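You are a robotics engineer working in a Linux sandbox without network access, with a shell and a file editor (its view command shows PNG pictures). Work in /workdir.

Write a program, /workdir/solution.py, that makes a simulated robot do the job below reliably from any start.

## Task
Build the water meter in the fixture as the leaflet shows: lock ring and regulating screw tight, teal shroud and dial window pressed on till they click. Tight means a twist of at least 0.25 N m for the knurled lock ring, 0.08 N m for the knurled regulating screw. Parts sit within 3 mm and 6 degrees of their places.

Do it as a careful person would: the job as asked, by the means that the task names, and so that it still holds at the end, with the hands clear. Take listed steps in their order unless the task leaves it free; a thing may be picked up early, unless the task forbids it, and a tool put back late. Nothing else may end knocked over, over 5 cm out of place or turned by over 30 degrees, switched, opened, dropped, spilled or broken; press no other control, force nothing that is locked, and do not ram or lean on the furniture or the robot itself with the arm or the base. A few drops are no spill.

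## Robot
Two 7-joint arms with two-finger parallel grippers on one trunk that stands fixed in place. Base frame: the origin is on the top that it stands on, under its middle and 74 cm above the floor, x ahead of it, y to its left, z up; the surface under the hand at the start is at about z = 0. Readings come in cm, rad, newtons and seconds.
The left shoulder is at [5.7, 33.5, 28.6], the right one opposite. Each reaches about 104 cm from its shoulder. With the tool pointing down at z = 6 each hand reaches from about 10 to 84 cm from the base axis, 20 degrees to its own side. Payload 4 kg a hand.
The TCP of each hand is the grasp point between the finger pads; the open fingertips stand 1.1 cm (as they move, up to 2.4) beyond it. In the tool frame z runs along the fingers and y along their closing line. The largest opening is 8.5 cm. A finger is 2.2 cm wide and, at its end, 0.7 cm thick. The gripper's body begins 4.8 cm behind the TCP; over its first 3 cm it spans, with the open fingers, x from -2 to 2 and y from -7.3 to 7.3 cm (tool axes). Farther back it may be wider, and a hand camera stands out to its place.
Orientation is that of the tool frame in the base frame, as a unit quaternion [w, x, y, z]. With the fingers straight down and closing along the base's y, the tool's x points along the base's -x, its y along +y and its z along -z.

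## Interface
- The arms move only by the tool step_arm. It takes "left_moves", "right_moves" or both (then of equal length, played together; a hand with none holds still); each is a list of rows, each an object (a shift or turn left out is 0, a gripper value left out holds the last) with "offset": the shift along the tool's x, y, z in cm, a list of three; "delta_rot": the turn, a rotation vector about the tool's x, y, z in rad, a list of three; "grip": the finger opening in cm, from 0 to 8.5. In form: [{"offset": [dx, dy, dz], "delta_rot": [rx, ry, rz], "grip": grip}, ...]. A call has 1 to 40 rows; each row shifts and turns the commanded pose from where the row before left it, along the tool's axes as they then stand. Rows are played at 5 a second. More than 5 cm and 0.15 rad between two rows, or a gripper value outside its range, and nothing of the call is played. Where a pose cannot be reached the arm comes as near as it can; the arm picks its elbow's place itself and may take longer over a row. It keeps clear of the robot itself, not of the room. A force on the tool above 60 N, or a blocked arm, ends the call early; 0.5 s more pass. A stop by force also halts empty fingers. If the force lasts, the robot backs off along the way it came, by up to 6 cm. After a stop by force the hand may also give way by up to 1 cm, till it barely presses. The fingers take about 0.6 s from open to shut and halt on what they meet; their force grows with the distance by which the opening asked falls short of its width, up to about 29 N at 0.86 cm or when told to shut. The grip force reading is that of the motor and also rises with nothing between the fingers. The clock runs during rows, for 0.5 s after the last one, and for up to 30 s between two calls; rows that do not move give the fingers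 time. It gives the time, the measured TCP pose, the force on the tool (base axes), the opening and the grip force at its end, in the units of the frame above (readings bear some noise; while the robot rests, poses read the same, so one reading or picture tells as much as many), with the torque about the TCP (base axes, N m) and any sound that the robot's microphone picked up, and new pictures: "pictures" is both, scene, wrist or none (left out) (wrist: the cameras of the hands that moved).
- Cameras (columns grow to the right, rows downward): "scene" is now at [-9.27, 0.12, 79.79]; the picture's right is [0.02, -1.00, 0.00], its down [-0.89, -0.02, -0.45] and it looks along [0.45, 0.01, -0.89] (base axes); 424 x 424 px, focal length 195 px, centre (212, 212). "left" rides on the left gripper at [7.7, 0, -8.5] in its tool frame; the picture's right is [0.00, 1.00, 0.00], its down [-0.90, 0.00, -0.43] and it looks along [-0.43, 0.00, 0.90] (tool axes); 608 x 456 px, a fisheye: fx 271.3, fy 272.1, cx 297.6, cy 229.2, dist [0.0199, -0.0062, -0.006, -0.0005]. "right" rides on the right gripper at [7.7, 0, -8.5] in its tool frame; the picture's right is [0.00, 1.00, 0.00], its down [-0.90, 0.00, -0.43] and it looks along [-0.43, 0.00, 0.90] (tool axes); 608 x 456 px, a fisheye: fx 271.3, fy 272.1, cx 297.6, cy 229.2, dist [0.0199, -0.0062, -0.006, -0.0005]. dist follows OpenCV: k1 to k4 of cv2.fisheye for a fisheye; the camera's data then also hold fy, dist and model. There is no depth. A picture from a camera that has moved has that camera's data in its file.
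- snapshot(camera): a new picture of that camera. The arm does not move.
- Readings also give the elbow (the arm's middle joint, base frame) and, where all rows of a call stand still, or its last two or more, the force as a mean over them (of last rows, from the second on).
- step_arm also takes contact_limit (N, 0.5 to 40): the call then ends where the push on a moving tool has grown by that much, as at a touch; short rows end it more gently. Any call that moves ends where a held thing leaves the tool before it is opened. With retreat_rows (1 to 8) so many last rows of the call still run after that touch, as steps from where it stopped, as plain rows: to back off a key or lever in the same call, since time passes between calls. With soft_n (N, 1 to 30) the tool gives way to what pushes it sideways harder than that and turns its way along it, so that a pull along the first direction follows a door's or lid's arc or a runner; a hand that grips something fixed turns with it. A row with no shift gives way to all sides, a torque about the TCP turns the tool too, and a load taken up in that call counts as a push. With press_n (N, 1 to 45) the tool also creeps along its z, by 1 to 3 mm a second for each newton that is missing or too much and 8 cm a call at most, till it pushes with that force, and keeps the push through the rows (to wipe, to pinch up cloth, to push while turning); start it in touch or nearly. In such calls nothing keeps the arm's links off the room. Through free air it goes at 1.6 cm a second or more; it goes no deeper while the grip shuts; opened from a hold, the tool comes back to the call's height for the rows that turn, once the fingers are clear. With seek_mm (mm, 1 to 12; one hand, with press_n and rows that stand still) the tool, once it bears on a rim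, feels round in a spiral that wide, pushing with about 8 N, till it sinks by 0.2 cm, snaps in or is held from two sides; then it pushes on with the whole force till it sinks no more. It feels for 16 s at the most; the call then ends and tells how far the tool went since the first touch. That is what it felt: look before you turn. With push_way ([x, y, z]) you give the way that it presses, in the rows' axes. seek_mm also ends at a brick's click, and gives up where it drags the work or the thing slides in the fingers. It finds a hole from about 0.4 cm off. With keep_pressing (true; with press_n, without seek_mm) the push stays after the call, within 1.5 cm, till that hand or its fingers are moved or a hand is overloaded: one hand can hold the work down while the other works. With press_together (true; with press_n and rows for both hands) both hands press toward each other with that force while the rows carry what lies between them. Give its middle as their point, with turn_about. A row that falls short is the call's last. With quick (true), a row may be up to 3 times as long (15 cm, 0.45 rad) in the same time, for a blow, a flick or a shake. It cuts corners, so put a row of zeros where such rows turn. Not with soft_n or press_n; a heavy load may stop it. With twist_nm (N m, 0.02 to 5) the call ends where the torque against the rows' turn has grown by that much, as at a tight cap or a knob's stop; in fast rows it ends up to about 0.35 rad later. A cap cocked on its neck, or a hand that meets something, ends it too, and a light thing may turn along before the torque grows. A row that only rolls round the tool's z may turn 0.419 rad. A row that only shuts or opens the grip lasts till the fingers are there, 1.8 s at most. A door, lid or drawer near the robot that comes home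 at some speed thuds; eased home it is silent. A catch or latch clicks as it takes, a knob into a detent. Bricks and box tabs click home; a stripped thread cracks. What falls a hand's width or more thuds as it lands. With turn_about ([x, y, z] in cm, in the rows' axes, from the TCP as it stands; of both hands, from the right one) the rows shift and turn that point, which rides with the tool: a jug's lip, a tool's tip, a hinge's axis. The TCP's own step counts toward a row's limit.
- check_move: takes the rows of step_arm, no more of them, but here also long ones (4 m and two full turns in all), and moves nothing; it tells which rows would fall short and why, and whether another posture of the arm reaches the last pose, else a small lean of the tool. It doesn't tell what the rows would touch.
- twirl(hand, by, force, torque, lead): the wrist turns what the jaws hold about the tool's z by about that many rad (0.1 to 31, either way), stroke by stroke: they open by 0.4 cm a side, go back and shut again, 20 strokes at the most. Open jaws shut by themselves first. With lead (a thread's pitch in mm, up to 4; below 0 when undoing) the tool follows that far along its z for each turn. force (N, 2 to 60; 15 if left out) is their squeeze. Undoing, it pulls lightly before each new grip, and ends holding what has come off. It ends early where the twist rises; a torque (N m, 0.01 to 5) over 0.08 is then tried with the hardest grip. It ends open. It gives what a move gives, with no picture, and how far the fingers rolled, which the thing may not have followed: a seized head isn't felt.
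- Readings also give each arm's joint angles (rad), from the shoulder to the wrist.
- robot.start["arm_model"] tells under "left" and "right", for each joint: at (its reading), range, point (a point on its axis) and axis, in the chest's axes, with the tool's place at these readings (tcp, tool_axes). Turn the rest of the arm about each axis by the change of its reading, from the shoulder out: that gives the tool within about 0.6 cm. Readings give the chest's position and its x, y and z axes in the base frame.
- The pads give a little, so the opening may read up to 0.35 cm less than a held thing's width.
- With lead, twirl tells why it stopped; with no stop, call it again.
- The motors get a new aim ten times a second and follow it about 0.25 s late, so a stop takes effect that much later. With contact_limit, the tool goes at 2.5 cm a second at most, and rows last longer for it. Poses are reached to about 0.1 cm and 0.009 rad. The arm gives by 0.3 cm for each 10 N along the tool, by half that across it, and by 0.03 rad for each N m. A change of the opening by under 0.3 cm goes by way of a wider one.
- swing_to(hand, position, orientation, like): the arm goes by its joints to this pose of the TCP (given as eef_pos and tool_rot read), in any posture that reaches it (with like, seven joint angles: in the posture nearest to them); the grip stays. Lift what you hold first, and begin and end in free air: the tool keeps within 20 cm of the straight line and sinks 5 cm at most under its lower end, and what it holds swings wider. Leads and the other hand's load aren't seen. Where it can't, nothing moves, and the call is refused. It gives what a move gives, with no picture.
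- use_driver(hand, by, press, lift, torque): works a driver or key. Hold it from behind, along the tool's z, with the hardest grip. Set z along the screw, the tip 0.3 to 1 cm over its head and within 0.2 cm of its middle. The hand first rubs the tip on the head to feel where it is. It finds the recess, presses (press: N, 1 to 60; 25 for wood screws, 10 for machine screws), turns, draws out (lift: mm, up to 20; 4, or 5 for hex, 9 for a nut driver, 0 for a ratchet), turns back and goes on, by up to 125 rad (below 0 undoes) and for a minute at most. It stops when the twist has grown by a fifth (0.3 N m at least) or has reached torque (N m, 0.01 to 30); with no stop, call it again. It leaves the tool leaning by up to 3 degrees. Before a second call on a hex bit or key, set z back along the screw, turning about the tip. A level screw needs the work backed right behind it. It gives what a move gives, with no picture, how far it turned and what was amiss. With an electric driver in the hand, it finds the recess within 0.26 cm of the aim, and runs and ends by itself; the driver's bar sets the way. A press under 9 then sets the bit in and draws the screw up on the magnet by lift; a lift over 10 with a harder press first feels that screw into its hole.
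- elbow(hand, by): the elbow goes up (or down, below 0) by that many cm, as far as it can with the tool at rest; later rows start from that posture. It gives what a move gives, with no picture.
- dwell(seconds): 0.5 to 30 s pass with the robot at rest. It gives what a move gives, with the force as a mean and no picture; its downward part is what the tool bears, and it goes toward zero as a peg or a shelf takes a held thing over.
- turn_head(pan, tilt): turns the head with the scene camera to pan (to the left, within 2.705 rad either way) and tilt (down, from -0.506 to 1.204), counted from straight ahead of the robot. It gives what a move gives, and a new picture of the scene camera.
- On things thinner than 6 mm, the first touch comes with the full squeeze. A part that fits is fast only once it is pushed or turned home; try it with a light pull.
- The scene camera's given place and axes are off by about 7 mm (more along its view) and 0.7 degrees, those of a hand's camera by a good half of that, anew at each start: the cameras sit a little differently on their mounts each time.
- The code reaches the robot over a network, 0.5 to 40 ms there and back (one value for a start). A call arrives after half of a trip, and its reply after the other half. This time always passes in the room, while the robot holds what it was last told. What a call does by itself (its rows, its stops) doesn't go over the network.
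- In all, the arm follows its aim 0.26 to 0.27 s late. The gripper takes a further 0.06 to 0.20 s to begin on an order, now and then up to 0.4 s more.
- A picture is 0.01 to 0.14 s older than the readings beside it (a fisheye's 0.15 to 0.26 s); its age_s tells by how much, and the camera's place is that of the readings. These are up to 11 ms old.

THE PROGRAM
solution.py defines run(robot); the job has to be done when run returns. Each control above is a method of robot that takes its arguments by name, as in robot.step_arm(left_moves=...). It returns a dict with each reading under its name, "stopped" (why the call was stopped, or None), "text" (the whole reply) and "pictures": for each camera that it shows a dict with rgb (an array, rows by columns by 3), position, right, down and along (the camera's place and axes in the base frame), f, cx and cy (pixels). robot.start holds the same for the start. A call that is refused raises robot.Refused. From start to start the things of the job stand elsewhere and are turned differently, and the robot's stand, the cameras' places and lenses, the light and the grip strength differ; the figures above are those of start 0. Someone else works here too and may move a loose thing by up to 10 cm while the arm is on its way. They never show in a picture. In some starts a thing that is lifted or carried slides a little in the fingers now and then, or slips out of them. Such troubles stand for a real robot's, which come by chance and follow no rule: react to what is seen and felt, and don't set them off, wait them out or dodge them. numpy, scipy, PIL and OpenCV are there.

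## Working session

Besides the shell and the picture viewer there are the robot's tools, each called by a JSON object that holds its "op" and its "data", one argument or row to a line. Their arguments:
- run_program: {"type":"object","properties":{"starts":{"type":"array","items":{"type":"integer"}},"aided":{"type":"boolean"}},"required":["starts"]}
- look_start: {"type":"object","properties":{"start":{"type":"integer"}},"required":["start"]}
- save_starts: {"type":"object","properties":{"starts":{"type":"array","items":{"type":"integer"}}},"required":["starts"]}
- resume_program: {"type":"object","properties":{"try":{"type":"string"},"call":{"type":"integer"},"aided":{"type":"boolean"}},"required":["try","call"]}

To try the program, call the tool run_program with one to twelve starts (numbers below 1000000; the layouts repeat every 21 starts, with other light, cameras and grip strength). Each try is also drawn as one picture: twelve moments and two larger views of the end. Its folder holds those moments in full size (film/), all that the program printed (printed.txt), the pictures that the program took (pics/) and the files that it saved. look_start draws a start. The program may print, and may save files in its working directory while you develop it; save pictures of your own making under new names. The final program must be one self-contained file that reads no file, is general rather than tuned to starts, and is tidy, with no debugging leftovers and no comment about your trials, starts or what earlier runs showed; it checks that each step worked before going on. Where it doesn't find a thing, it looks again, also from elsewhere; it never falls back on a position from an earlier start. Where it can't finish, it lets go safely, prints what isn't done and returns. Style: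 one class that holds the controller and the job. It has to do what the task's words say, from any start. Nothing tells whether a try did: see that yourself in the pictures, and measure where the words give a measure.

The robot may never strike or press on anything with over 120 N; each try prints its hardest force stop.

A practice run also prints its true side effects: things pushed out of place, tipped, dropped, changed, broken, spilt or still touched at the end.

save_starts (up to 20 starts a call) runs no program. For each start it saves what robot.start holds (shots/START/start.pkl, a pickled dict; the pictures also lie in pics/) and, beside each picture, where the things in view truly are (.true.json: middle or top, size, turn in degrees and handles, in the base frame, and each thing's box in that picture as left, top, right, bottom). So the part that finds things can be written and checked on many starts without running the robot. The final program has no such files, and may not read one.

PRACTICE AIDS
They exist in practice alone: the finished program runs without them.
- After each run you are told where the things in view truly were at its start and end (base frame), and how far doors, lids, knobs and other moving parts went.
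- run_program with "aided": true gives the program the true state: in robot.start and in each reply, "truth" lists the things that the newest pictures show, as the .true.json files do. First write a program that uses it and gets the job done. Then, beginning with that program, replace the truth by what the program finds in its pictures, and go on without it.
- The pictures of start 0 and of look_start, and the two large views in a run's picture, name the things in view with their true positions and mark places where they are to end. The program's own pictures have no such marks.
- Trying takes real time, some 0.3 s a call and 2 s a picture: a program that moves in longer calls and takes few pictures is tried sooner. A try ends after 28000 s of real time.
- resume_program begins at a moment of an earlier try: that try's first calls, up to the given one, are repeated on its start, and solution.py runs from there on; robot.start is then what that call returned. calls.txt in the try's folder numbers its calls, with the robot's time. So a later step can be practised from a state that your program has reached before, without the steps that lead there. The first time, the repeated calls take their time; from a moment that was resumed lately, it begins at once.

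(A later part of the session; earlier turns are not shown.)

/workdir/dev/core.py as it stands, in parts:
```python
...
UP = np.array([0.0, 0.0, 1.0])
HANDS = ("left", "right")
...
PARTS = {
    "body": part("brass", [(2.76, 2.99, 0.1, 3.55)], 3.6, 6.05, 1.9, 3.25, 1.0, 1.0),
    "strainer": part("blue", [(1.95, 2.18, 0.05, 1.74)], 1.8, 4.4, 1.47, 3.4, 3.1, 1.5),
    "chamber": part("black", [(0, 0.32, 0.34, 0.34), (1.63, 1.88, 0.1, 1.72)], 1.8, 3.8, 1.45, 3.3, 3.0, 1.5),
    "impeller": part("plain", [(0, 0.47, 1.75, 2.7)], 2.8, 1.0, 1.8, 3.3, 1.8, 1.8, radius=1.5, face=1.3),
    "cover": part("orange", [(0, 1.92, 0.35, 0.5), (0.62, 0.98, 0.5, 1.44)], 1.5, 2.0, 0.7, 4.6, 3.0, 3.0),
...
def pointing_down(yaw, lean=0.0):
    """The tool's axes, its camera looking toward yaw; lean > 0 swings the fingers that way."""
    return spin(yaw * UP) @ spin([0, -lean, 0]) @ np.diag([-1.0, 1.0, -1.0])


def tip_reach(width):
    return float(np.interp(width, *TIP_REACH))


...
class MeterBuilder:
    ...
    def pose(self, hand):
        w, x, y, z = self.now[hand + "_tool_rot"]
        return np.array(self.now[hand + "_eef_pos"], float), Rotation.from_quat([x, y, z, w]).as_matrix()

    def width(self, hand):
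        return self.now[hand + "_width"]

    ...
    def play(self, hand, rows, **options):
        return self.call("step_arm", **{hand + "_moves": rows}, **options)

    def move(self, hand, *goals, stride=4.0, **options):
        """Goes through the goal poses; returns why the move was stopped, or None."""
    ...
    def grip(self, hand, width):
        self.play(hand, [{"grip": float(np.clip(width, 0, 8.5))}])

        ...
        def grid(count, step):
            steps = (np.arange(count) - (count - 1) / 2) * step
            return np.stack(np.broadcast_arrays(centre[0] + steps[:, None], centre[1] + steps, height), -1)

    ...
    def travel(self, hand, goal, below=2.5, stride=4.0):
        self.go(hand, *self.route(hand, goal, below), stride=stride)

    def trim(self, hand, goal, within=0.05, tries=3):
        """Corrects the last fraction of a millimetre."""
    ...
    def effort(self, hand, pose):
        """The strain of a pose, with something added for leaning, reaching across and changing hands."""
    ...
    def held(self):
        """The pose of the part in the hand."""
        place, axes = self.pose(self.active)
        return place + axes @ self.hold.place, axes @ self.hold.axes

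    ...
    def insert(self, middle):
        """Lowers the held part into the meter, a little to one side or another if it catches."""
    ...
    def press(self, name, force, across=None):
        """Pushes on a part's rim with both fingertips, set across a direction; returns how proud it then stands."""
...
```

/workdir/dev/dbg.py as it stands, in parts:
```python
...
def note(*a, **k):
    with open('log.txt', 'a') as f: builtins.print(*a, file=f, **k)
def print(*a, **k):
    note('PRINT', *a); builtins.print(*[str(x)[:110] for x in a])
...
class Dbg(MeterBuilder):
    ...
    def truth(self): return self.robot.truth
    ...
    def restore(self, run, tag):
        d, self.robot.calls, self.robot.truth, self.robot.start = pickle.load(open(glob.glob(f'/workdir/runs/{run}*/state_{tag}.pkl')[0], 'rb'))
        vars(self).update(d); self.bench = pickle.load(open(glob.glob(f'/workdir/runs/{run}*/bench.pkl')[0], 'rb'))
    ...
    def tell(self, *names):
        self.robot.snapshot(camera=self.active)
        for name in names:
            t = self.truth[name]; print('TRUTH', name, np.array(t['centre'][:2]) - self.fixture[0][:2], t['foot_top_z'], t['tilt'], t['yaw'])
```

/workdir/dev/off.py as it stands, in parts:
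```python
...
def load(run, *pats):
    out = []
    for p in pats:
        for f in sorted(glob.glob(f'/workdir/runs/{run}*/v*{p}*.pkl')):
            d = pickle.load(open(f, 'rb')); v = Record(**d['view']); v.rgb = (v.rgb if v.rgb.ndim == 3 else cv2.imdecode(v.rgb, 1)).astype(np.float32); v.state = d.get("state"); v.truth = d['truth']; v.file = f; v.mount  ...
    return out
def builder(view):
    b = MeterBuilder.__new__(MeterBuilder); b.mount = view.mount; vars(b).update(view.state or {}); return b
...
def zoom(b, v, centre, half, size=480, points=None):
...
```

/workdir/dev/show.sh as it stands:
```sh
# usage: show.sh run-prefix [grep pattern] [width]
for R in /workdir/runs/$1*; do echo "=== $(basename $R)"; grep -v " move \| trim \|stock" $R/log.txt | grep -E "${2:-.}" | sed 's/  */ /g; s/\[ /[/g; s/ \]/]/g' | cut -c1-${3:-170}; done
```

```bash
cd /workdir; bash dev/show.sh 031_start44 'TRUTH|PRINT|>>|hold|lowered|yaw|pressed|boss|inspect|put' 170; bash dev/show.sh 031_start60 'TRUTH|PRINT|>>|hold|lowered|yaw|pressed|boss|inspect|put' 170; grep twirl runs/031_start44/log.txt | tail -5
```

```text
=== 031_start44
[107 #66] boss ends [0.34, 0.79]
[125 #70] boss ends [0.32, 0.71]
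[140 #81] hold body -0.015 0.661 0.68 6.11
[151 #86] lowered body [-0.01 0.04 0.02] [1.0, -0.7, -3.0] 6.11
[163 #98] boss ends [0.26, 0.3]
[163 #98] body yaw 2.0
[163 #98] inspect body [0. 0. 0.04] 0.15 0.776 or [0.01 0.01 0.06] 0.064 0.741
TRUTH body [-0.11 0.08] [1.0, 4.6] 0 -90.0
[190 #116] hold strainer -0.023 0.569 0.686 4.3
[197 #121] lowered strainer [0.04 0.02 0.13] [0.4, -0.3, 1.4] 4.3
[209 #133] inspect strainer [0.04 -0.06 0.06] 0.192 0.744 or [-0.02 0.15 0.48] 8.224 0.584
TRUTH strainer [-0.01 -0.02] [1.5, 3.3] 0 -107.0
[230 #151] hold chamber -0.045 0.664 0.651 3.72
[236 #155] lowered chamber [0.05 0.01 -0.16] [-0.9, 0.7, 0.2] 3.72
[248 #167] inspect chamber [0.02 -0.02 0.11] 0.174 0.789 or [0.05 -0.02 0.18] 1.04 0.726
TRUTH chamber [-0.11 0.08] [1.5, 3.3] 0 -124.0
[278 #184] hold impeller -0.022 0.741 0.63 1.0
[287 #188] lowered impeller [0.04 -0.09 -0.03] [0.3, -0.4, -0.3] 1.0
[299 #200] inspect impeller [-0.04 0.01 0.01] 0.249 0.761 or [-0.02 0.07 0.02] 1.97 0.77
TRUTH impeller [-0.11 0.08] [1.8, 4.6] 0 -78.0
[327 #220] hold cover 0.025 0.657 0.616 1.87
[334 #223] lowered cover [-0.08 -0.04 -0.02] [0.9, -0.1, -0.1] 1.87
[346 #235] inspect cover [-0. -0.13 0.] 0.281 0.674 or [-0.05 0.02 0.18] 8.471 0.583
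TRUTH cover [-0.11 -0.12] [3.0, 4.5] 0 -108.0
[373 #255] hold seal -0.018 0.972 0.972 5.15
[378 #260] lowered seal [-0.04 0.02 -0.04] [0.0, 0.5, 0.5] 5.15
[390 #272] inspect seal [-0.17 -0.13 -0.01] 4.476 0.778 or [-0.16 -0.35 0.08] 42.22 0.833
[411 #280] pressed seal 0.305 []
[420 #288] inspect seal [-0.17 -0.12 -0.01] 4.571 0.806 or [-0.15 -0.35 0.08] 42.225 0.833
[438 #293] pressed seal 0.315 []
[446 #301] inspect seal [-0.17 -0.13 0.] 4.688 0.722 or [-0.13 -0.24 -0.16] 39.573 0.778
[461 #307] pressed seal 0.295 []
[471 #315] inspect seal [-0.16 -0.13 0.01] 4.645 0.806 or [-0.16 -0.13 0.06] 5.308 0.722
TRUTH seal [-0.11 -0.02] [3.4, 3.7] 0 180.0
[492 #334] hold plate 0.145 0.702 0.787 2.7
[498 #339] lowered plate [-0.06 0.04 0.42] [0.4, 0.8, -0.6] 2.7
[501 #342] hold plate -0.012 0.726 0.787 2.7
[506 #345] lowered plate [0.02 -0.03 -0.01] [0.0, 0.6, 0.1] 2.7
[519 #357] inspect plate [0.07 -0.1 0.15] 0.336 0.69 or [-0.02 -0.06 0.13] 3.013 0.686
TRUTH plate [-0.11 -0.02] [3.7, 5.0] 0 -108.0
[538 #371] hold shield -0.013 0.823 0.815 4.04
[544 #375] lowered shield [0.05 -0.03 -0.05] [0.6, 0.0, 0.5] 4.04
[556 #387] inspect shield [0.02 -0.06 0.05] 0.161 0.707 or [0.02 -0.05 0.05] 1.075 0.74
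TRUTH shield [-0.01 -0.02] [4.0, 5.0] 0 -72.0
[579 #404] hold lock -0.045 0.702 0.683 5.93
[585 #409] lowered lock [0.03 0.02 0.01] [-0.1, -0.6, -3.5] 5.93
[689 #422] inspect lock [0.02 -0.03 0.05] 0.726 0.732 or [0.03 0.01 0.06] 2.415 0.753
TRUTH lock [-0.01 -0.12] [4.0, 6.1] 0 131.0
[712 #443] hold register 0.046 0.689 0.921 5.06
[717 #445] lowered register [-0. 0.04 0.] [-0.8, -0.5, -0.5] 5.06
[730 #457] inspect register [-0.02 -0.12 0.06] 0.179 0.828 or [0.09 0.01 -0.06] 8.203 0.67
TRUTH register [-0.01 -0.22] [5.2, 8.4] 0 -90.0
[754 #477] hold shroud -0.031 0.667 0.634 5.84
 >> 482 step_arm ['heard: snap']
[764 #482] lowered shroud [0.03 -0.03 -0.18] [0.8, 0.7, 1.0] 5.84
[782 #493] pressed shroud 0.004 ['snap']
[790 #501] inspect shroud [0.04 -0.05 0.14] 0.517 0.849 or [0.05 -0.06 0.15] 0.842 0.849
TRUTH shroud [-0.01 -0.12] [6.1, 8.9] 0 -84.0
[818 #520] hold window 0.008 0.771 0.832 5.84
 >> 525 step_arm ['heard: snap']
[824 #525] lowered window [0.02 -0.08 -0.16] [-0.6, -0.1, -0.4] 5.84
 >> 526 step_arm ['heard: pop']
[841 #534] pressed window -0.032 ['snap', 'pop']
[848 #542] inspect window [0.08 0.06 -0.05] 0.312 0.785 or [0.04 -0.04 0.1] 6.776 0.482
TRUTH window [-0.01 -0.12] [8.5, 9.8] 0 -34.0
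[857 #550] boss [-0.02 0.12 1.] 0.587
[876 #564] hold screw -0.008 0.784 0.816 1.69
[880 #567] lowered screw [0.03 0.04 0.05] [0.1, -1.0, -0.1] 1.69
[1152 #654] inspect screw [0.05 0.02 0.03] 0.093 0.596 or [-0.09 0.25 0.09] 7.85 0.773
[1160 #662] inspect screw [-0.01 -0.02 -0.04] 0.128 0.704 or [-0.02 0.22 0.15] 5.984 0.731
TRUTH screw [-0.11 6.08] [3.7, 5.4] 0 113.0
PRINT The meter is built.
PRINT built 13 time 1168.9 real 979 cpu 33
=== 031_start60
[107 #66] boss ends [0.31, 0.68]
[129 #70] boss ends [0.24, 0.77]
[142 #80] hold body -0.026 0.799 0.697 6.04
[152 #83] lowered body [0. -0. 0.02] [-1.0, 0.3, -2.8] 6.04
[169 #95] boss ends [0.26, 0.59]
[169 #95] body yaw 0.16
[169 #95] inspect body [0. 0.02 0.04] 0.205 0.752 or [0.03 0. 0.29] 0.351 0.521
TRUTH body [-0.01 -0.] [1.0, 4.6] 0 -90.0
[190 #113] hold strainer 0.024 0.619 0.691 4.32
[194 #115] lowered strainer [-0. -0.02 0.1] [0.3, -0.4, 0.3] 4.32
[207 #127] inspect strainer [-0.02 -0.01 0.05] 0.065 0.744 or [-0.06 0.03 0.32] 7.922 0.591
TRUTH strainer [-0.01 -0.] [1.5, 3.3] 0 -104.0
[235 #146] hold chamber -0.007 0.576 0.623 3.74
[241 #149] lowered chamber [0. 0.03 -0.09] [-0.6, 0.6, -0.2] 3.74
[253 #161] inspect chamber [-0.03 0.06 -0.05] 0.272 0.663 or [-0.1 0.04 0.12] 2.625 0.6
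TRUTH chamber [-0.01 0.1] [1.5, 3.3] 0 -139.0
[273 #177] hold impeller 0.002 0.793 0.839 0.99
[282 #182] lowered impeller [0.02 -0.05 0.01] [-0.1, 0.1, 0.7] 0.99
[295 #194] inspect impeller [0.04 -0.02 -0.04] 0.133 0.837 or [0.09 -0.03 -0.05] 1.434 0.849
TRUTH impeller [0.09 -0.] [1.8, 4.6] 0 -165.0
[313 #208] hold cover -0.002 0.571 0.588 1.94
[319 #210] lowered cover [-0.01 -0.03 -0.03] [-0.4, 0.0, 1.0] 1.94
[331 #222] inspect cover [-0.02 -0.08 -0.09] 0.147 0.68 or [-0.07 0.01 0.06] 6.627 0.537
TRUTH cover [0.09 -0.1] [3.0, 4.5] 0 -124.0
[361 #245] hold seal -0.003 0.889 0.917 5.12
[364 #247] lowered seal [0.01 -0.02 0.16] [0.5, 0.0, -0.3] 5.12
[376 #259] inspect seal [-0.03 0.1 0.01] 5.389 0.944 or [-0.02 0.11 0.01] 5.497 0.944
TRUTH seal [-0.01 -0.] [3.4, 3.7] 0 -112.0
[399 #277] hold plate -0.009 0.511 0.713 2.77
[404 #279] lowered plate [-0.08 0.06 -0.02] [-0.3, 0.4, -0.6] 2.77
[416 #291] inspect plate [-0.05 0.08 -0.03] 0.384 0.633 or [-0.08 0.05 0.02] 3.162 0.679
TRUTH plate [-0.01 0.1] [3.7, 5.0] 0 -43.0
[436 #306] hold shield -0.017 0.792 0.752 4.03
[444 #311] lowered shield [-0.09 -0.02 -0.04] [1.3, 0.0, 0.5] 4.03
[456 #323] inspect shield [-0.1 -0.02 0.01] 0.288 0.677 or [-0.1 -0.02 0.01] 0.872 0.669
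TRUTH shield [-0.01 -0.] [4.0, 5.0] 0 -46.0
[488 #342] put down lock [32.64 -32.87 0.] [32.62 -32.88 0.01]
PRINT the right hand did not get where it should (stopped in row 7 (right hand): the held thing left the tool; the commanded pose is now the measured one)
[552 #385] hold lock -0.021 0.673 0.642 5.9
[556 #387] lowered lock [-0. -0.03 -0.01] [0.2, 0.2, -2.7] 5.9
[660 #400] inspect lock [0.01 -0. 0.] 0.319 0.634 or [0.02 -0.02 0.03] 2.34 0.677
TRUTH lock [-0.01 -0.] [4.0, 6.1] 0 -43.0
[678 #414] hold register 0.023 0.784 0.852 5.04
[685 #419] lowered register [0.01 -0.05 -0.02] [0.0, -0.3, 0.5] 5.04
[698 #431] inspect register [-0.01 -0.03 -0.02] 0.079 0.868 or [-0.01 -0.04 -0.02] 0.308 0.858
TRUTH register [-0.01 -0.] [5.2, 8.4] 0 -90.0
[718 #447] hold shroud -0.055 0.571 0.542 5.97
 >> 450 step_arm ['heard: snap']
[727 #450] lowered shroud [0.01 -0.04 -0.26] [-0.2, -1.3, 0.1] 5.97
[745 #462] pressed shroud 0.004 ['snap']
[753 #470] inspect shroud [0.01 -0.01 0.03] 0.282 0.708 or [0. -0.02 0.04] 0.478 0.686
TRUTH shroud [-0.01 -0.] [6.1, 8.9] 0 -51.0
[773 #484] hold window 0.015 0.802 0.907 5.77
 >> 487 step_arm ['heard: snap']
[778 #487] lowered window [0.05 -0.01 -0.09] [0.1, -0.5, -1.2] 5.77
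[797 #499] pressed window -0.012 ['snap']
[805 #507] inspect window [-0.04 -0.01 -0.02] 0.323 0.804 or [-0.04 -0.02 -0.02] 0.905 0.815
TRUTH window [-0.01 -0.] [8.5, 9.8] 0 -123.0
[814 #515] boss [-0.1 0.08 1.] 0.627
[833 #529] hold screw 0.032 0.771 0.75 1.67
[838 #532] lowered screw [0.08 0.03 0.04] [-0.6, 0.0, 0.3] 1.67
[1108 #616] inspect screw [0.12 0.05 0.03] 0.108 0.657 or [0.04 0.23 0.12] 6.531 0.771
TRUTH screw [-0.01 6.2] [3.7, 5.4] 0 113.0
PRINT The meter is built.
PRINT built 13 time 1117.1 real 915 cpu 33
[1098 #634] twirl screw 20 [ 0.05  0.06 -0.02] going
[1108 #637] twirl screw 21 [ 0.03  0.   -0.03] going
[1118 #639] twirl screw 22 [ 0.03  0.01 -0.1 ] going
[1127 #641] twirl screw 23 [ 0.03  0.05 -0.06] going
[1142 #644] twirl screw 24 [ 0.04  0.04 -0.07] the twist at the wrist rose to the torque asked for
```

```bash
cd /workdir; grep -E "CHECKPOINT (window|screw)" runs/031_start44/log.txt runs/031_start60/log.txt; grep -A22 "hold window" runs/031_start44/log.txt | sed 's/  */ /g' | cut -c1-200; grep -A12 "hold window" runs/031_start60/log.txt | sed 's/  */ /g' | cut -c1-200; ls runs/031_start47 | grep impeller; ls runs/031_start44 | grep seal; ls runs/031_start51 | grep seal
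```

```text
runs/031_start44/log.txt:CHECKPOINT window 501
runs/031_start44/log.txt:CHECKPOINT screw 542
runs/031_start60/log.txt:CHECKPOINT window 470
runs/031_start60/log.txt:CHECKPOINT screw 507
[818 #520] hold window 0.008 0.771 0.832 5.84
[819 #521] move right [22.46 0.05 11.79] miss [-0.04 0.04 0.05] [ 0.14 0.42 -0.27] F [0.1, 0.1, -0.6] None
[822 #524] trim 2 [-0.05 -0.06 -0.02]
 >> 525 step_arm ['heard: snap']
[824 #525] move right [22.46 0.05 10.74] miss [ 0.05 -0.08 0.29] [ 0. 1.13 -0.27] F [-0.6, -0.1, -0.4] stopped in row 11 (right hand): the force on the tool changed by as mu
[824 #525] lowered window [ 0.02 -0.08 -0.16] [-0.6, -0.1, -0.4] 5.84
 >> 526 step_arm ['heard: pop']
[825 #526] move right [22.51 -0.03 11.03] miss [0. 0.04 0.09] [-0. -1.7 -0. ] F [-0.4, 0.0, 1.9] None
[828 #528] move right [22.51 -0.03 14.53] miss [0. 0.08 0.01] [-0. -0.85 -0. ] F [0.1, 0.7, 0.7] None
[831 #531] move right [22.49 -0.07 13.99] miss [ 0.01 -0.03 -0.09] [-0. -0.57 0.28] F [0.4, 0.6, -0.4] None
[831 #531] trim 0 [ 0.01 -0.03 -0.09]
[838 #532] move right [22.49 -0.07 11.39] miss [-0.04 -0.05 0.57] [-0. -0.28 0.28] F [0.0, -0.6, 2.0] stopped in row 31 (right hand): the force on the tool changed by as mu
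[840 #533] move right [22.49 -0.07 13.99] miss [-0.02 0.12 0.03] [ 0.14 -0.71 0.28] F [0.2, -0.8, 0.3] None
[841 #534] pressed window -0.032 ['snap', 'pop']
[842 #536] move right [22.73 -1.44 14.39] miss [ 0.01 0.06 -0.04] [ 0.28 0.02 -0.32] F [0.3, -0.7, -0.7] None
[847 #540] move right [21.1 -0.07 14.39] miss [ 0.07 -0.02 0.02] [-0.2 0. -0.4] F [0.2, -0.5, 0.7] None
[848 #542] host shroud [-0.07 -0.18 6.1 ] 0.388
[848 #542] inspect window [ 0.08 0.06 -0.05] 0.312 0.785 or [ 0.04 -0.04 0.1 ] 6.776 0.482
TRUTH window [-0.01 -0.12] [8.5, 9.8] 0 -34.0
CHECKPOINT screw 542
[852 #544] move right [22.13 5.38 14.54] miss [ 0.04 -0.09 -0.02] [-0.52 -0.3 -0.44] F [0.2, 0.2, 0.3] None
[856 #548] move right [22.78 5.38 14.54] miss [-0.04 0.07 0.05] [0.1 0.17 0.17] F [-0.8, -0.4, -1.3] None
[857 #550] boss [-0.02 0.12 1. ] 0.587
[773 #484] hold window 0.015 0.802 0.907 5.77
[775 #485] move right [27.46 -4.99 11.79] miss [ 0.08 0.12 -0.01] [-0.28 0.01 -0.04] F [-0.3, 0.5, -0.1] None
[776 #486] trim 1 [-0.03 0.03 -0.06]
 >> 487 step_arm ['heard: snap']
[778 #487] move right [27.46 -4.99 10.74] miss [ 0.04 -0.01 0.36] [-0.01 -0.28 -0.32] F [0.1, -0.5, -1.2] stopped in row 10 (right hand): the force on the tool changed by as mu
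[778 #487] lowered window [ 0.05 -0.01 -0.09] [0.1, -0.5, -1.2] 5.77
[779 #488] move right [27.5 -5. 11.1] miss [0. 0. 0.] [0. 0. 0.] F [0.5, -0.1, -2.0] None
[782 #490] move right [27.5 -5. 14.6] miss [-0.06 0. 0.02] [ 0.14 -0.15 -0.15] F [0.4, -1.0, 0.1] None
[785 #493] move right [27.48 -5.01 13.99] miss [-0.05 -0.04 0.01] [0. 0.57 0. ] F [0.2, 0.7, -0.1] None
[787 #496] trim 2 [-0.04 0.06 -0. ]
[794 #497] move right [27.48 -5.01 11.39] miss [-0.01 0.04 0.59] [0. 0.57 0. ] F [-0.2, 0.2, 1.5] stopped in row 32 (right hand): the force on the tool changed by as mu
[796 #498] move right [27.48 -5.01 13.99] miss [-0.02 0.04 -0.02] [ 0.14 -0.42 0. ] F [0.0, 0.3, 0.1] None
[797 #499] pressed window -0.012 ['snap']
state_impeller.pkl
v036_impeller_approach.pkl
v037_impeller_pick.pkl
v038_impeller_check_hold.pkl
v039_impeller_check_hold.pkl
v040_impeller_check_hold.pkl
v041_impeller_inspect.pkl
v042_impeller_inspect.pkl
v043_impeller_inspect.pkl
v044_impeller_inspect.pkl
v045_impeller_inspect.pkl
v046_impeller_inspect.pkl
v047_impeller_inspect.pkl
v048_impeller_inspect.pkl
state_seal.pkl
v043_seal_approach.pkl
v044_seal_approach.pkl
v045_seal_pick.pkl
v046_seal_check_hold.pkl
v047_seal_inspect.pkl
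v048_seal_inspect.pkl
v049_seal_inspect.pkl
v050_seal_inspect.pkl
v051_seal_inspect.pkl
v052_seal_inspect.pkl
v053_seal_inspect.pkl
v054_seal_inspect.pkl
state_seal.pkl
v044_seal_approach.pkl
v045_seal_approach.pkl
v046_seal_pick.pkl
v047_seal_check_hold.pkl
v048_seal_check_hold.pkl
v049_seal_check_hold.pkl
v050_seal_check_hold.pkl
v051_seal_check_hold.pkl
v052_seal_check_hold.pkl
v053_seal_approach.pkl
v054_seal_approach.pkl
v055_seal_pick.pkl
v056_seal_check_hold.pkl
v057_seal_inspect.pkl
v058_seal_inspect.pkl
v059_seal_inspect.pkl
v060_seal_inspect.pkl
v061_seal_inspect.pkl
v062_seal_inspect.pkl
v063_seal_inspect.pkl
v064_seal_inspect.pkl
```

```bash
cd /workdir; cat > dev/x2.py <<'EOF'
def run(robot):
    b = Dbg(robot); b.restore('031_start44', 'screw'); b.aim = {h: b.pose(h) for h in HANDS}; hand = b.active; b.heard = []
    part = PARTS['window']
    R = min((pointing_down(y) for y in np.radians(np.arange(0, 360, 30))), key=lambda R: b.effort(hand, (b.meter + 11 * UP, R)))
    P = b.meter + (part.seat + part.tip + tip_reach(part.width)) * UP
    def pull(height, step=0.04):
        b.grip(hand, 7); b.travel(hand, (P + 2.5 * UP, R)); b.trim(hand, (P + 2.5 * UP, R)); b.move(hand, (P, R), stride=0.3); b.trim(hand, (P, R))
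        b.grip(hand, 0); print('gripped', b.width(hand), b.heard); p0 = b.pose(hand)[0]; out = []
        for k in range(int(height / step)):
            b.play(hand, [{'offset': [0, 0, -step]}, {}, {}])
            out.append((round(b.pose(hand)[0][2] - p0[2], 2), b.now[hand + '_force'][2], len(b.heard)))
        note('pull', out); print('pulled', b.heard, min(o[1] for o in out)); b.aim[hand] = b.pose(hand); b.tell('window')
    def drop():
        b.grip(hand, 6.5); b.move(hand, (P + 3.5 * UP, R), stride=0.7); b.tell('window')
    pull(0.32); drop(); print('press', b.press('window', 10), b.heard); b.tell('window')
    pull(0.16); drop(); print('press', b.press('window', 10), b.heard); b.tell('window')
    pull(0.6, 0.1); b.move(hand, (P + 0.3 * UP, R), stride=0.1); drop(); print('press', b.press('window', 10), b.heard); b.tell('window')
    pull(0.32); drop(); print('press', b.press('window', 10), b.heard); b.tell('window')
EOF
cat dev/core.py dev/dbg.py dev/x2.py > solution.py
cat > /tmp/v.py <<'EOF'
import sys; sys.path.insert(0,'/workdir/dev')
from off import *
vs = load('031_start47', '036', '037', '038', '039', '040', '041', '042')
ims=[]
for v in vs:
    b = builder(v); t = v.truth['impeller']; print(v.file[-30:], t['centre'], t['foot_top_z'], t['tilt'], v.tool[0], v.opening)
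    ims.append(zoom(b, v, np.array(t['centre']), 60, 450))
grid(ims, 4, '/tmp/a.png')
vs = load('031_start44', '047', '048') + load('031_start51', '057', '058', '059', '060') + load('031_start60', 'seal_inspect')
ims=[]
for v in vs:
    b = builder(v); t = v.truth['seal']; print(v.file[-30:], t['centre'], t['foot_top_z'], t['tilt'])
    ims.append(zoom(b, v, np.array(t['centre']), 65, 450))
grid(ims, 4, '/tmp/b.png')
EOF
python /tmp/v.py
```

```text
t47/v036_impeller_approach.pkl [23.0, 30.5, 1.4] [0.0, 2.8] 0 [23.12 30.65  9.13] 8.53
start47/v037_impeller_pick.pkl [23.1, 30.5, 1.4] [0.0, 2.8] 0 [22.93 31.03  4.2 ] 1.0
7/v038_impeller_check_hold.pkl [22.4, -5.5, 7.4] [6.0, 8.8] 0 [22.48 -4.93 10.18] 1.0
7/v039_impeller_check_hold.pkl [22.4, -5.6, 6.9] [5.5, 8.3] 0 [22.46 -5.03  9.72] 1.0
7/v040_impeller_check_hold.pkl [22.5, -5.6, 6.8] [5.4, 8.2] 0 [22.5  -5.01  9.6 ] 1.0
rt47/v041_impeller_inspect.pkl [22.7, -4.8, 3.7] [1.4, 6.0] 36 [22.25 -6.22  9.06] 8.48
rt47/v042_impeller_inspect.pkl [22.7, -4.8, 3.7] [1.4, 6.0] 36 [21.17 -4.61  9.02] 8.48
_start44/v047_seal_inspect.pkl [22.4, 0.0, 3.6] [3.4, 3.7] 0
_start44/v048_seal_inspect.pkl [22.4, 0.0, 3.6] [3.4, 3.7] 0
_start51/v057_seal_inspect.pkl [22.5, -0.2, 4.1] [3.0, 5.1] 15
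_start51/v058_seal_inspect.pkl [22.5, -0.2, 4.1] [3.0, 5.1] 15
_start51/v059_seal_inspect.pkl [22.5, -0.1, 3.6] [3.4, 3.7] 0
_start51/v060_seal_inspect.pkl [22.5, -0.1, 3.6] [3.4, 3.7] 0
_start60/v047_seal_inspect.pkl [27.5, -5.0, 3.6] [3.4, 3.7] 0
_start60/v048_seal_inspect.pkl [27.5, -5.0, 3.6] [3.4, 3.7] 0
```

View /tmp/a.png

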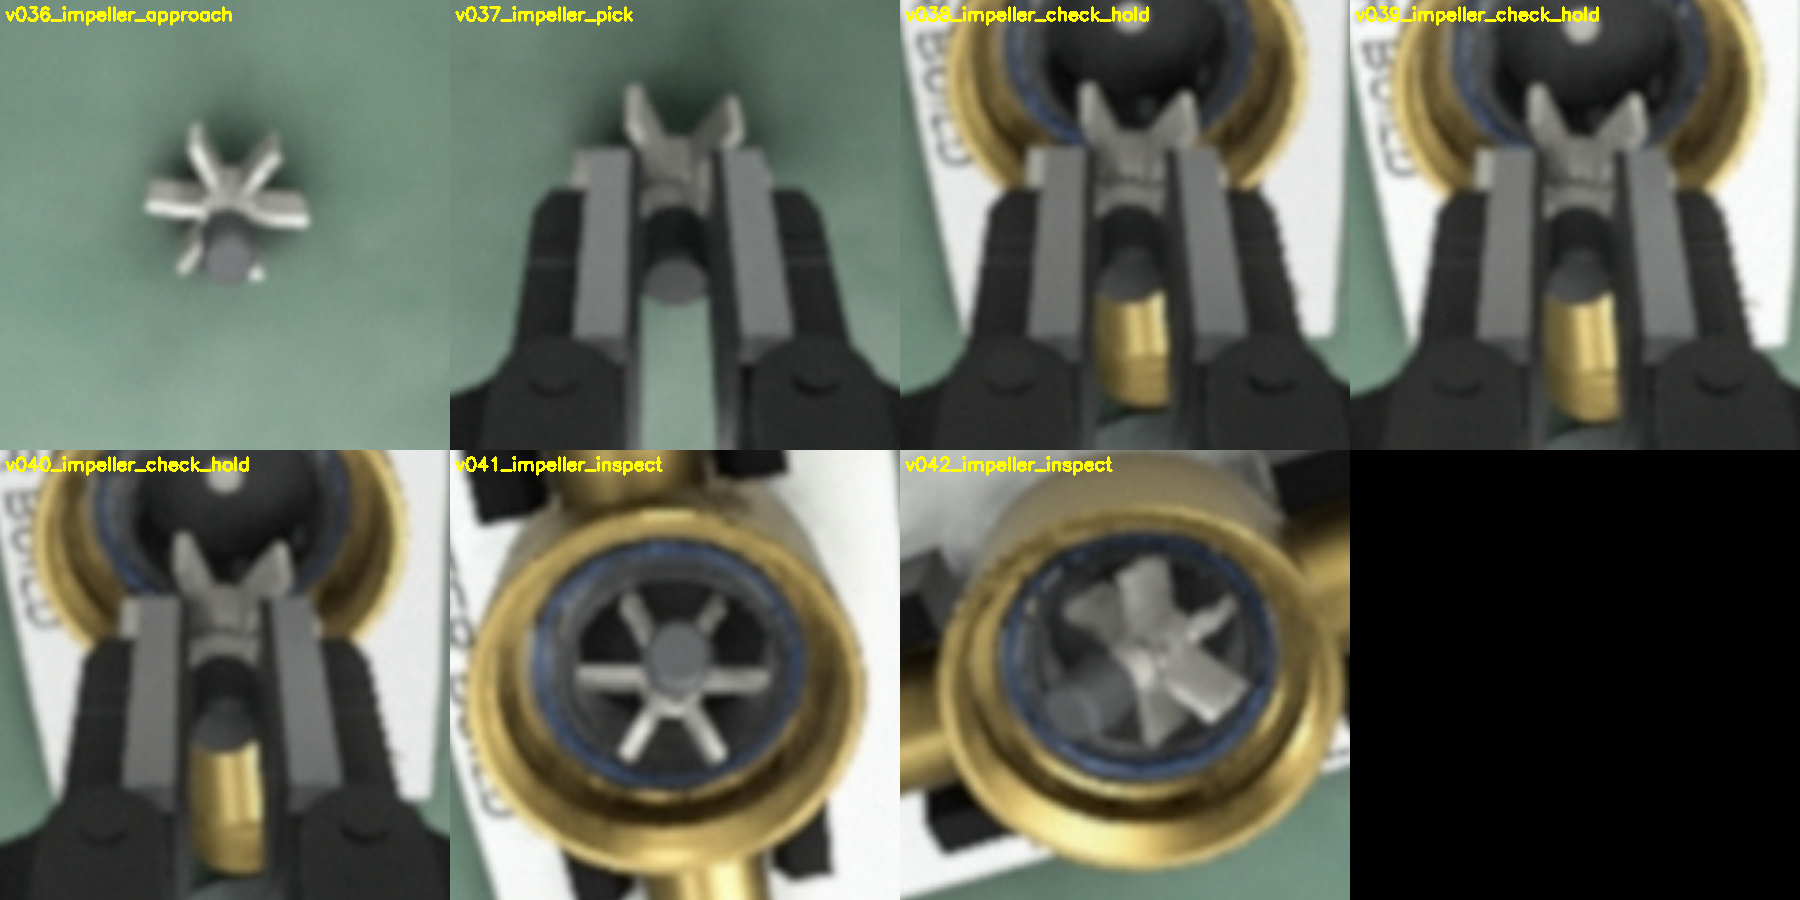

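View /tmp/b.png

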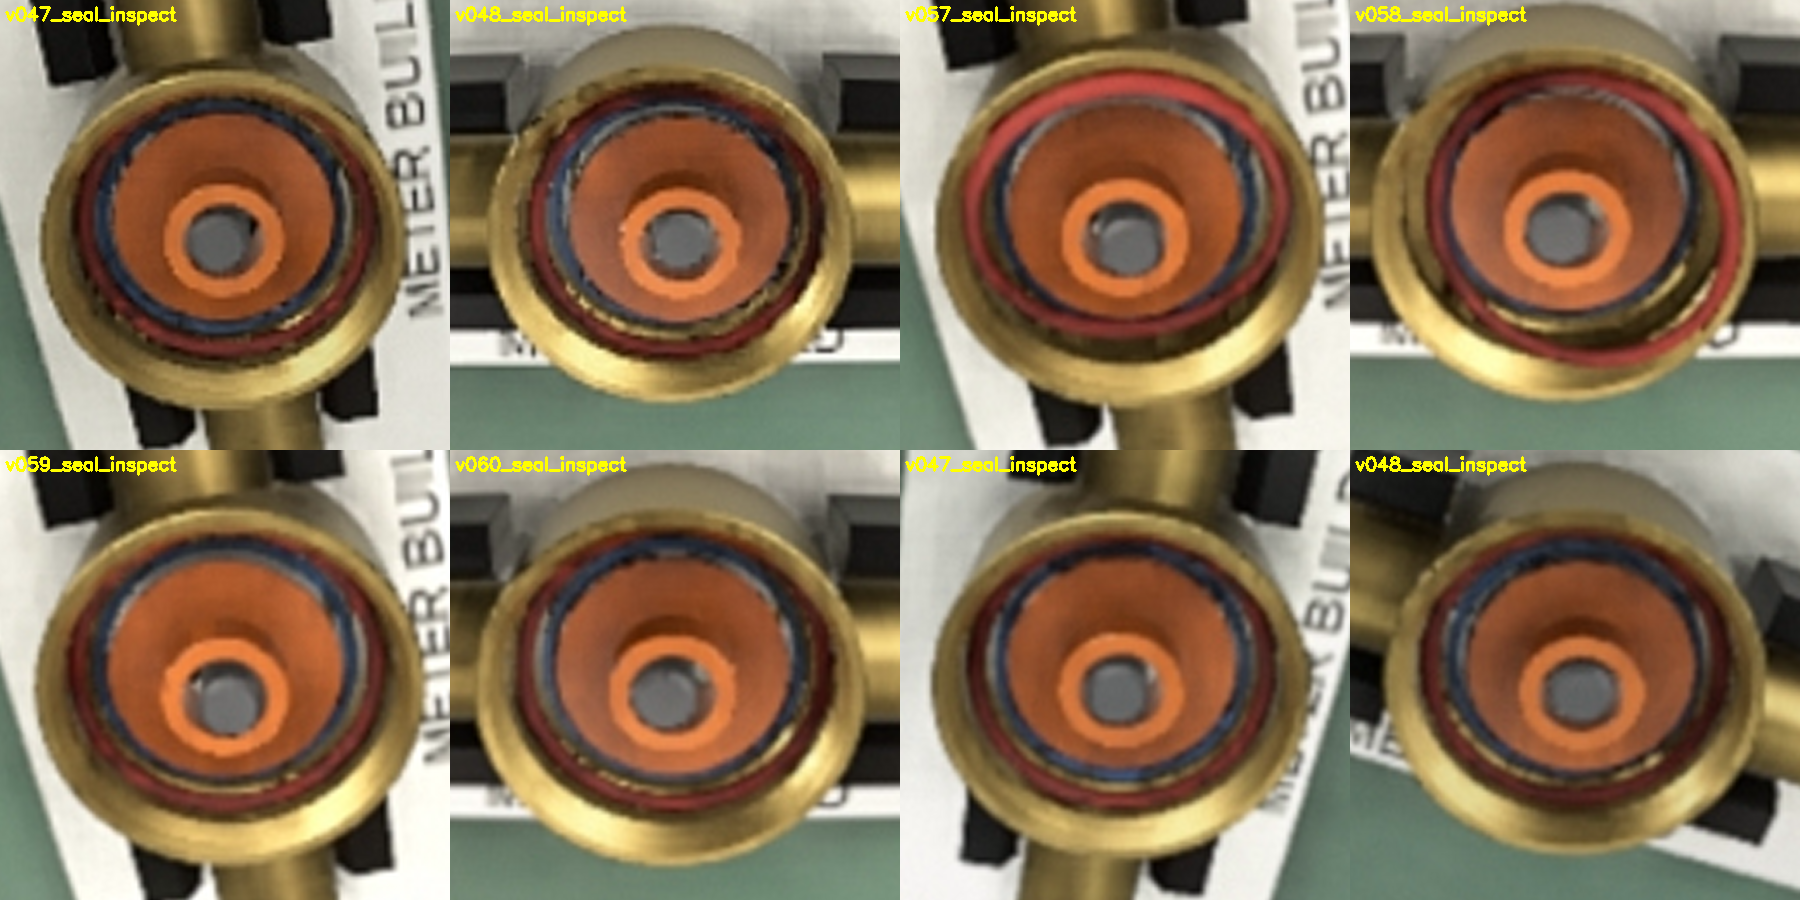

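{"op": "resume_program", "data": {
  "try": "031_start44",
  "call": 542,
  "aided": true
}}

```text
start 44: the program ran to its end; ended at 976 s after 98 calls; force stops 0; side effects: none; picture: runs/032_start44/film.png
truly, at the start (base frame, cm): brass meter body middle [19.3, 25.0, 1.8], turned -103.0 degrees; blue strainer ring middle [28.3, 14.7, 0.9], turned -87.0 degrees; black measuring chamber middle [29.7, 22.1, 0.9], turned -94.0 degrees; white impeller middle [28.8, 30.9, 1.4], turned -69.0 degrees; orange chamber cover middle [35.1, 10.7, 0.7], turned -76.0 degrees; red seal ring middle [38.8, 28.9, 0.8], turned -90.0 degrees; brass sealing plate middle [12.7, -11.6, 0.7], turned -115.0 degrees; steel shield ring middle [19.6, -21.7, 0.5], turned -82.0 degrees; dial register middle [34.1, -6.6, 1.6], turned -126.0 degrees; knurled lock ring middle [8.1, -20.9, 1.1], turned -97.0 degrees; teal shroud middle [25.2, -29.1, 1.4], turned -94.0 degrees; white dial window middle [28.4, -16.1, 0.7], turned -63.0 degrees; knurled regulating screw middle [37.0, -29.0, 1.8], turned -90.0 degrees; leaflet middle [52.0, 2.9, 13.3], turned -90.0 degrees
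truly, at the end (base frame, cm): brass meter body middle [22.5, -0.1, 2.8], turned -89.0 degrees; blue strainer ring middle [22.5, -0.1, 2.4], turned -106.0 degrees; black measuring chamber middle [22.5, -0.2, 2.4], turned -123.0 degrees; white impeller middle [22.5, -0.2, 3.2], turned -78.0 degrees; orange chamber cover middle [22.4, -0.2, 3.7], turned -107.0 degrees; red seal ring middle [22.4, -0.2, 3.6], turned -179.0 degrees; brass sealing plate middle [22.5, -0.1, 4.4], turned -107.0 degrees; steel shield ring middle [22.5, -0.1, 4.5], turned -72.0 degrees; dial register middle [22.5, -0.1, 6.8], turned -90.0 degrees; knurled lock ring middle [22.5, -0.1, 5.0], turned 131.0 degrees; teal shroud middle [22.4, -0.1, 7.5], turned -84.0 degrees; white dial window middle [22.4, -0.1, 9.2], turned -33.0 degrees; knurled regulating screw middle [37.0, -29.0, 1.8], turned -90.0 degrees; leaflet middle [52.0, 2.9, 13.3], turned -90.0 degrees
gripped 5.84 []
pulled [] -0.5
TRUTH window [-0.11 -0.12] [8.8, 10.1] 0 -34.0
TRUTH window [-0.01 -0.12] [8.6, 9.9] 0 -34.0
press -0.02239999999999931 []
TRUTH window [-0.01 -0.12] [8.5, 9.8] 0 -34.0
gripped 5.84 []
pulled [] -0.3
TRUTH window [-0.01 -0.02] [8.6, 10.0] 0 -34.0
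TRUTH window [-0.01 -0.12] [8.6, 9.9] 0 -34.0
press -0.012399999999999523 []
TRUTH window [-0.01 -0.02] [8.5, 9.8] 0 -34.0
gripped 5.85 []
pulled [] -0.6
TRUTH window [-0.01 -0.12] [9.0, 10.3] 0 -34.0
TRUTH window [-0.01 -0.12] [8.6, 9.9] 0 -34.0
press -0.012399999999999523 []
TRUTH window [-0.01 -0.12] [8.5, 9.8] 0 -34.0
gripped 5.84 []
pulled [] -1.4
TRUTH window [-0.11 -0.12] [8.8, 10.1] 0 -34.0
TRUTH window [-0.01 -0.12] [8.6, 9.9] 0 -33.0
press -0.012399999999999523 []
TRUTH window [-0.11 -0.12] [8.5, 9.8] 0 -33.0
```

```bash
cd /workdir; grep -E "pull|>>" runs/032_start44/log.txt | sed 's/np.float64//g' | cut -c1-300; grep -r -B1 -A2 -iE "heard|snap'|pop" runs/0[012]*/printed.txt | cut -c1-220 | head -70; grep -l "window" runs/0[01]*/solution.py runs/02[0-3]*/solution.py
```

```text
pull [((0.0), 0.6, 0), ((0.0), 0.4, 0), ((0.14), 1.3, 0), ((0.14), 1.1, 0), ((0.22), -0.2, 0), ((0.22), -0.5, 0), ((0.3), -0.4, 0), ((0.3), -0.3, 0)]
PRINT pulled [] -0.5
pull [((-0.02), -0.3, 0), ((0.12), -0.2, 0), ((0.12), 1.1, 0), ((0.12), 0.4, 0)]
PRINT pulled [] -0.3
pull [((0.14), -0.4, 0), ((0.22), -0.6, 0), ((0.32), -0.1, 0), ((0.44), 0.0, 0), ((0.51), -0.3, 0)]
PRINT pulled [] -0.6
pull [((0.0), -0.2, 0), ((0.13), 0.8, 0), ((0.13), 1.3, 0), ((0.13), 0.4, 0), ((0.22), -0.9, 0), ((0.21), -0.1, 0), ((0.22), -0.5, 0), ((0.32), -1.4, 0)]
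PRINT pulled [] -1.4
runs/015_start0/printed.txt-[579 #404] trim 1 [ 0.03  0.04 -0.03]
runs/015_start0/printed.txt:   >> 405 step_arm ['heard: snap']
runs/015_start0/printed.txt-[586 #405] move right [27.5   4.89  7.41] miss [0.04 0.03 1.69] [-0.19 -0.05 -0.08] F [1.5, 0.6, -2.0] stopped in row 30 (right hand): the force on the tool changed by as mu
runs/015_start0/printed.txt-shroud part at [0.04 0.02 6.09] tips 7.194 [1.5, 0.6, -2.0]
--
runs/015_start0/printed.txt-[597 #420] move right [27.56  4.96  7.9 ] miss [-0.05  0.01 -0.02] [-0.39 -0.1  -0.  ] F [-0.2, -4.6, 27.9] None
runs/015_start0/printed.txt:   >> 421 step_arm ['heard: pop']
runs/015_start0/printed.txt-[600 #422] move right [27.56  4.96 10.84] miss [-0.06  0.   -1.46] [-0.2   0.77 -0.19] F [0.8, 0.1, 0.5] None
runs/015_start0/printed.txt-Traceback (most recent call last):
--
runs/016_start0/printed.txt-[600 #426] down [27.63  4.98  6.21] [-0.4, -0.7, 2.9] [-0.2, -0.3, 3.8] [-0.63, -0.27, 2.57]
runs/016_start0/printed.txt:   >> 427 step_arm ['heard: snap']
runs/016_start0/printed.txt-[602 #428] down [27.57  4.95  6.09] [-1.1, -2.0, 3.2] [-2.0, -1.9, 2.6] [-1.46, -2.12, 3.11]
runs/016_start0/printed.txt-[604 #430] down [27.57  4.96  6.08] [-2.0, -3.0, 5.1] [-1.8, -2.1, 4.7] [-2.0, -2.19, 4.7]
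--
runs/016_start0/printed.txt-[719 #557] down [27.52  4.98  8.62] [1.5, 0.1, 0.1] [2.2, -0.3, 0.8] [2.14, 0.04, 0.83]
runs/016_start0/printed.txt:   >> 559 dwell ['heard: snap']
runs/016_start0/printed.txt-[721 #559] down [27.52  4.99  8.57] [1.1, 0.0, 2.4] [1.9, 0.0, 2.2] [1.49, 0.36, 2.66]
runs/016_start0/printed.txt-[722 #561] down [27.58  5.    8.53] [1.3, -1.0, 1.9] [1.6, -0.2, 2.9] [1.38, -0.14, 3.01]
--
runs/016_start0/printed.txt-[743 #585] up [27.55  4.97  8.54] [3.5, 0.8, -1.3] [3.7, 0.9, -1.0] [3.34, 1.44, -1.56]
runs/016_start0/printed.txt:   >> 586 step_arm ['heard: pop']
runs/016_start0/printed.txt-[745 #587] up [27.49  4.91  8.73] [1.3, 1.1, -0.3] [1.3, 0.4, -0.7] [1.09, 0.87, 0.01]
runs/016_start0/printed.txt-[747 #589] down [27.5   4.93  8.64] [0.5, 0.1, 0.4] [0.8, 0.7, 0.0] [0.57, 0.74, 0.43]
runs/016_start0/printed.txt-[748 #591] down [27.51  4.94  8.61] [1.0, 0.0, 2.2] [0.9, -0.5, 2.5] [0.73, 0.62, 2.27]
runs/016_start0/printed.txt:   >> 592 step_arm ['heard: snap']
runs/016_start0/printed.txt-[750 #593] down [27.54  4.96  8.54] [1.4, 1.7, 0.6] [1.9, 1.5, 1.8] [1.09, 1.67, 1.13]
runs/016_start0/printed.txt-[752 #595] down [27.55  4.97  8.53] [1.5, 0.2, 5.4] [1.1, 0.6, 5.6] [0.77, 0.2, 5.09]
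--
runs/016_start0/printed.txt-[773 #619] relieve [27.55  4.98  8.53] [1.9, 3.1, 2.6] [2.5, 2.4, 2.2] [2.24, 2.77, 1.89]
runs/016_start0/printed.txt:   >> 620 step_arm ['heard: pop']
runs/016_start0/printed.txt-[775 #621] relieve [27.48  4.91  8.54] [1.1, 2.5, -0.1] [0.5, 0.5, 1.1] [1.07, 1.4, 0.67]
runs/016_start0/printed.txt-[777 #622] move right [27.46  4.85 10.93] miss [ 0.01  0.01 -0.06] [-0.24  0.14 -0.  ] F [0.6, 0.2, 0.3] None
--
runs/017_start0/printed.txt-[786 #632] trim 1 [ 0.03 -0.01  0.03]
runs/017_start0/printed.txt:   >> 633 step_arm ['heard: snap']
runs/017_start0/printed.txt-[789 #633] move right [27.47  4.87 11.26] miss [-0.01 -0.09  0.73] [ 0.24 -0.14  0.11] F [0.1, 0.4, 0.1] stopped in row 13 (right hand): the force on the tool changed by as mu
runs/017_start0/printed.txt:[789 #633] pressed 9.831 [0.1, 0.4, 0.1] ['stopped', 'text', 'time', 'left_eef_pos', 'left_tool_rot', 'left_force', 'left_wrist_torque', 'left_width', 'left_grasp_force', 'left_joint angles', 
runs/017_start0/printed.txt-[791 #634] move right [27.47  4.87 14.96] miss [-0.03 -0.03  0.05] [0.39 0.1  0.11] F [0.3, -0.1, -0.5] None
runs/017_start0/printed.txt-[793 #636] move right [27.47  4.87 13.96] miss [-0.01  0.01 -0.01] [0.39 0.1  0.11] F [-0.6, -0.6, 0.7] None
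runs/004_start0/solution.py
runs/008_start0/solution.py
runs/009_start0/solution.py
runs/010_start0/solution.py
runs/011_start0/solution.py
runs/012_start0/solution.py
runs/013_start0/solution.py
runs/014_start0/solution.py
runs/015_start0/solution.py
runs/016_start0/solution.py
runs/017_start0/solution.py
runs/018_start0/solution.py
runs/019_start0/solution.py
runs/020_start0/solution.py
runs/021_start0/solution.py
runs/022_start19/solution.py
runs/022_start5/solution.py
runs/023_start19/solution.py
```

```bash
cd /workdir; cat > dev/x2.py <<'EOF'
def run(robot):
    b = Dbg(robot); b.restore('031_start44', 'screw'); b.aim = {h: b.pose(h) for h in HANDS}; hand = b.active; b.heard = []
    part = PARTS['window']
    R = min((pointing_down(y) for y in np.radians(np.arange(0, 360, 30))), key=lambda R: b.effort(hand, (b.meter + 11 * UP, R)))
    P = b.meter + (part.seat + part.tip + tip_reach(part.width)) * UP
    def tell(): b.tell('window', 'shroud')
    def pull(height, step=0.04):
        b.grip(hand, 7); b.travel(hand, (P + 2.5 * UP, R)); b.trim(hand, (P + 2.5 * UP, R)); b.move(hand, (P, R), stride=0.3); b.trim(hand, (P, R))
        b.grip(hand, 0); p0 = b.pose(hand)[0]; out = []
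        for k in range(int(height / step)):
            b.play(hand, [{'offset': [0, 0, -step]}, {}, {}])
            out.append((round(b.pose(hand)[0][2] - p0[2], 2), b.now[hand + '_force'][2], len(b.heard)))
        note('pull', out); print('pulled', b.heard, min(o[1] for o in out)); b.aim[hand] = b.pose(hand); tell()
    def drop():
        b.grip(hand, 6.5); b.move(hand, (P + 3.5 * UP, R), stride=0.7); tell()
    tell(); note(b.truth)
    pull(1.0, 0.2); b.move(hand, (P + 0.3 * UP, R), stride=0.1); drop()
    for f in (15, 25): print('press', b.press('window', f), b.heard); tell()
    pull(0.4, 0.1)
    for k in range(10):
        b.play(hand, [{'offset': [0, 0, 0.08]}, {}, {}]); print('down', b.held()[0][2] if b.hold else b.pose(hand)[0][2] - P[2], b.now[hand + '_force'], b.heard)
    tell()
EOF
cat dev/core.py dev/dbg.py dev/x2.py > solution.py
```

```text
(no output)
```

{"op": "resume_program", "data": {
  "try": "031_start44",
  "call": 542,
  "aided": true
}}

```text
start 44: the program ran to its end; ended at 918 s after 52 calls; force stops 0; side effects: dm lens is still touched; picture: runs/033_start44/film.png
truly, at the start (base frame, cm): brass meter body middle [19.3, 25.0, 1.8], turned -103.0 degrees; blue strainer ring middle [28.3, 14.7, 0.9], turned -87.0 degrees; black measuring chamber middle [29.7, 22.1, 0.9], turned -94.0 degrees; white impeller middle [28.8, 30.9, 1.4], turned -69.0 degrees; orange chamber cover middle [35.1, 10.7, 0.7], turned -76.0 degrees; red seal ring middle [38.8, 28.9, 0.8], turned -90.0 degrees; brass sealing plate middle [12.7, -11.6, 0.7], turned -115.0 degrees; steel shield ring middle [19.6, -21.7, 0.5], turned -82.0 degrees; dial register middle [34.1, -6.6, 1.6], turned -126.0 degrees; knurled lock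 ring middle [8.1, -20.9, 1.1], turned -97.0 degrees; teal shroud middle [25.2, -29.1, 1.4], turned -94.0 degrees; white dial window middle [28.4, -16.1, 0.7], turned -63.0 degrees; knurled regulating screw middle [37.0, -29.0, 1.8], turned -90.0 degrees; leaflet middle [52.0, 2.9, 13.3], turned -90.0 degrees
truly, at the end (base frame, cm): brass meter body middle [22.5, -0.1, 2.8], turned -89.0 degrees; dial register middle [22.4, -0.1, 6.8], turned -90.0 degrees; knurled lock ring middle [22.5, -0.1, 5.0], turned 131.0 degrees; teal shroud middle [22.4, 0.0, 7.5], turned -86.0 degrees; white dial window middle [22.4, 0.0, 9.2], turned -36.0 degrees; knurled regulating screw middle [37.0, -29.0, 1.8], turned -90.0 degrees; leaflet middle [52.0, 2.9, 13.3], turned -90.0 degrees
TRUTH window [-0.01 -0.12] [8.5, 9.8] 0 -34.0
TRUTH shroud [-0.01 -0.12] [6.1, 8.9] 0 -84.0
pulled [] -0.9
TRUTH window [-0.01 -0.12] [9.5, 10.8] 0 -34.0
TRUTH shroud [-0.01 -0.12] [7.1, 9.9] 0 -84.0
TRUTH window [-0.01 -0.12] [8.6, 9.9] 0 -36.0
TRUTH shroud [-0.01 -0.12] [6.2, 9.0] 0 -86.0
press -0.052400000000000446 []
TRUTH window [-0.01 -0.02] [8.5, 9.8] 0 -36.0
TRUTH shroud [-0.01 -0.02] [6.1, 8.9] 0 -86.0
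press -0.04240000000000066 []
TRUTH window [-0.01 -0.02] [8.5, 9.8] 0 -36.0
TRUTH shroud [-0.01 -0.02] [6.1, 8.9] 0 -86.0
pulled [] 0.1
TRUTH window [-0.11 -0.12] [8.9, 10.2] 0 -36.0
TRUTH shroud [-0.11 -0.12] [6.5, 9.3] 0 -86.0
down 0.28000000000000114 [0.2, 0.8, -0.7] []
down 0.28000000000000114 [1.2, -1.0, -0.1] []
down 0.120000000000001 [2.1, -0.4, -0.3] []
down 0.09999999999999964 [0.4, -0.3, 2.7] []
down -0.02999999999999936 [0.2, -0.4, 3.1] []
down -0.02999999999999936 [0.3, -0.4, 4.3] []
down -0.02999999999999936 [0.0, -0.6, 8.5] []
down -0.02999999999999936 [-0.2, -1.4, 8.3] []
down -0.02999999999999936 [-0.4, -1.5, 10.1] []
down -0.03999999999999915 [-0.3, -2.5, 13.0] []
TRUTH window [-0.11 -0.02] [8.5, 9.8] 0 -36.0
TRUTH shroud [-0.11 -0.02] [6.1, 8.9] 0 -86.0
```

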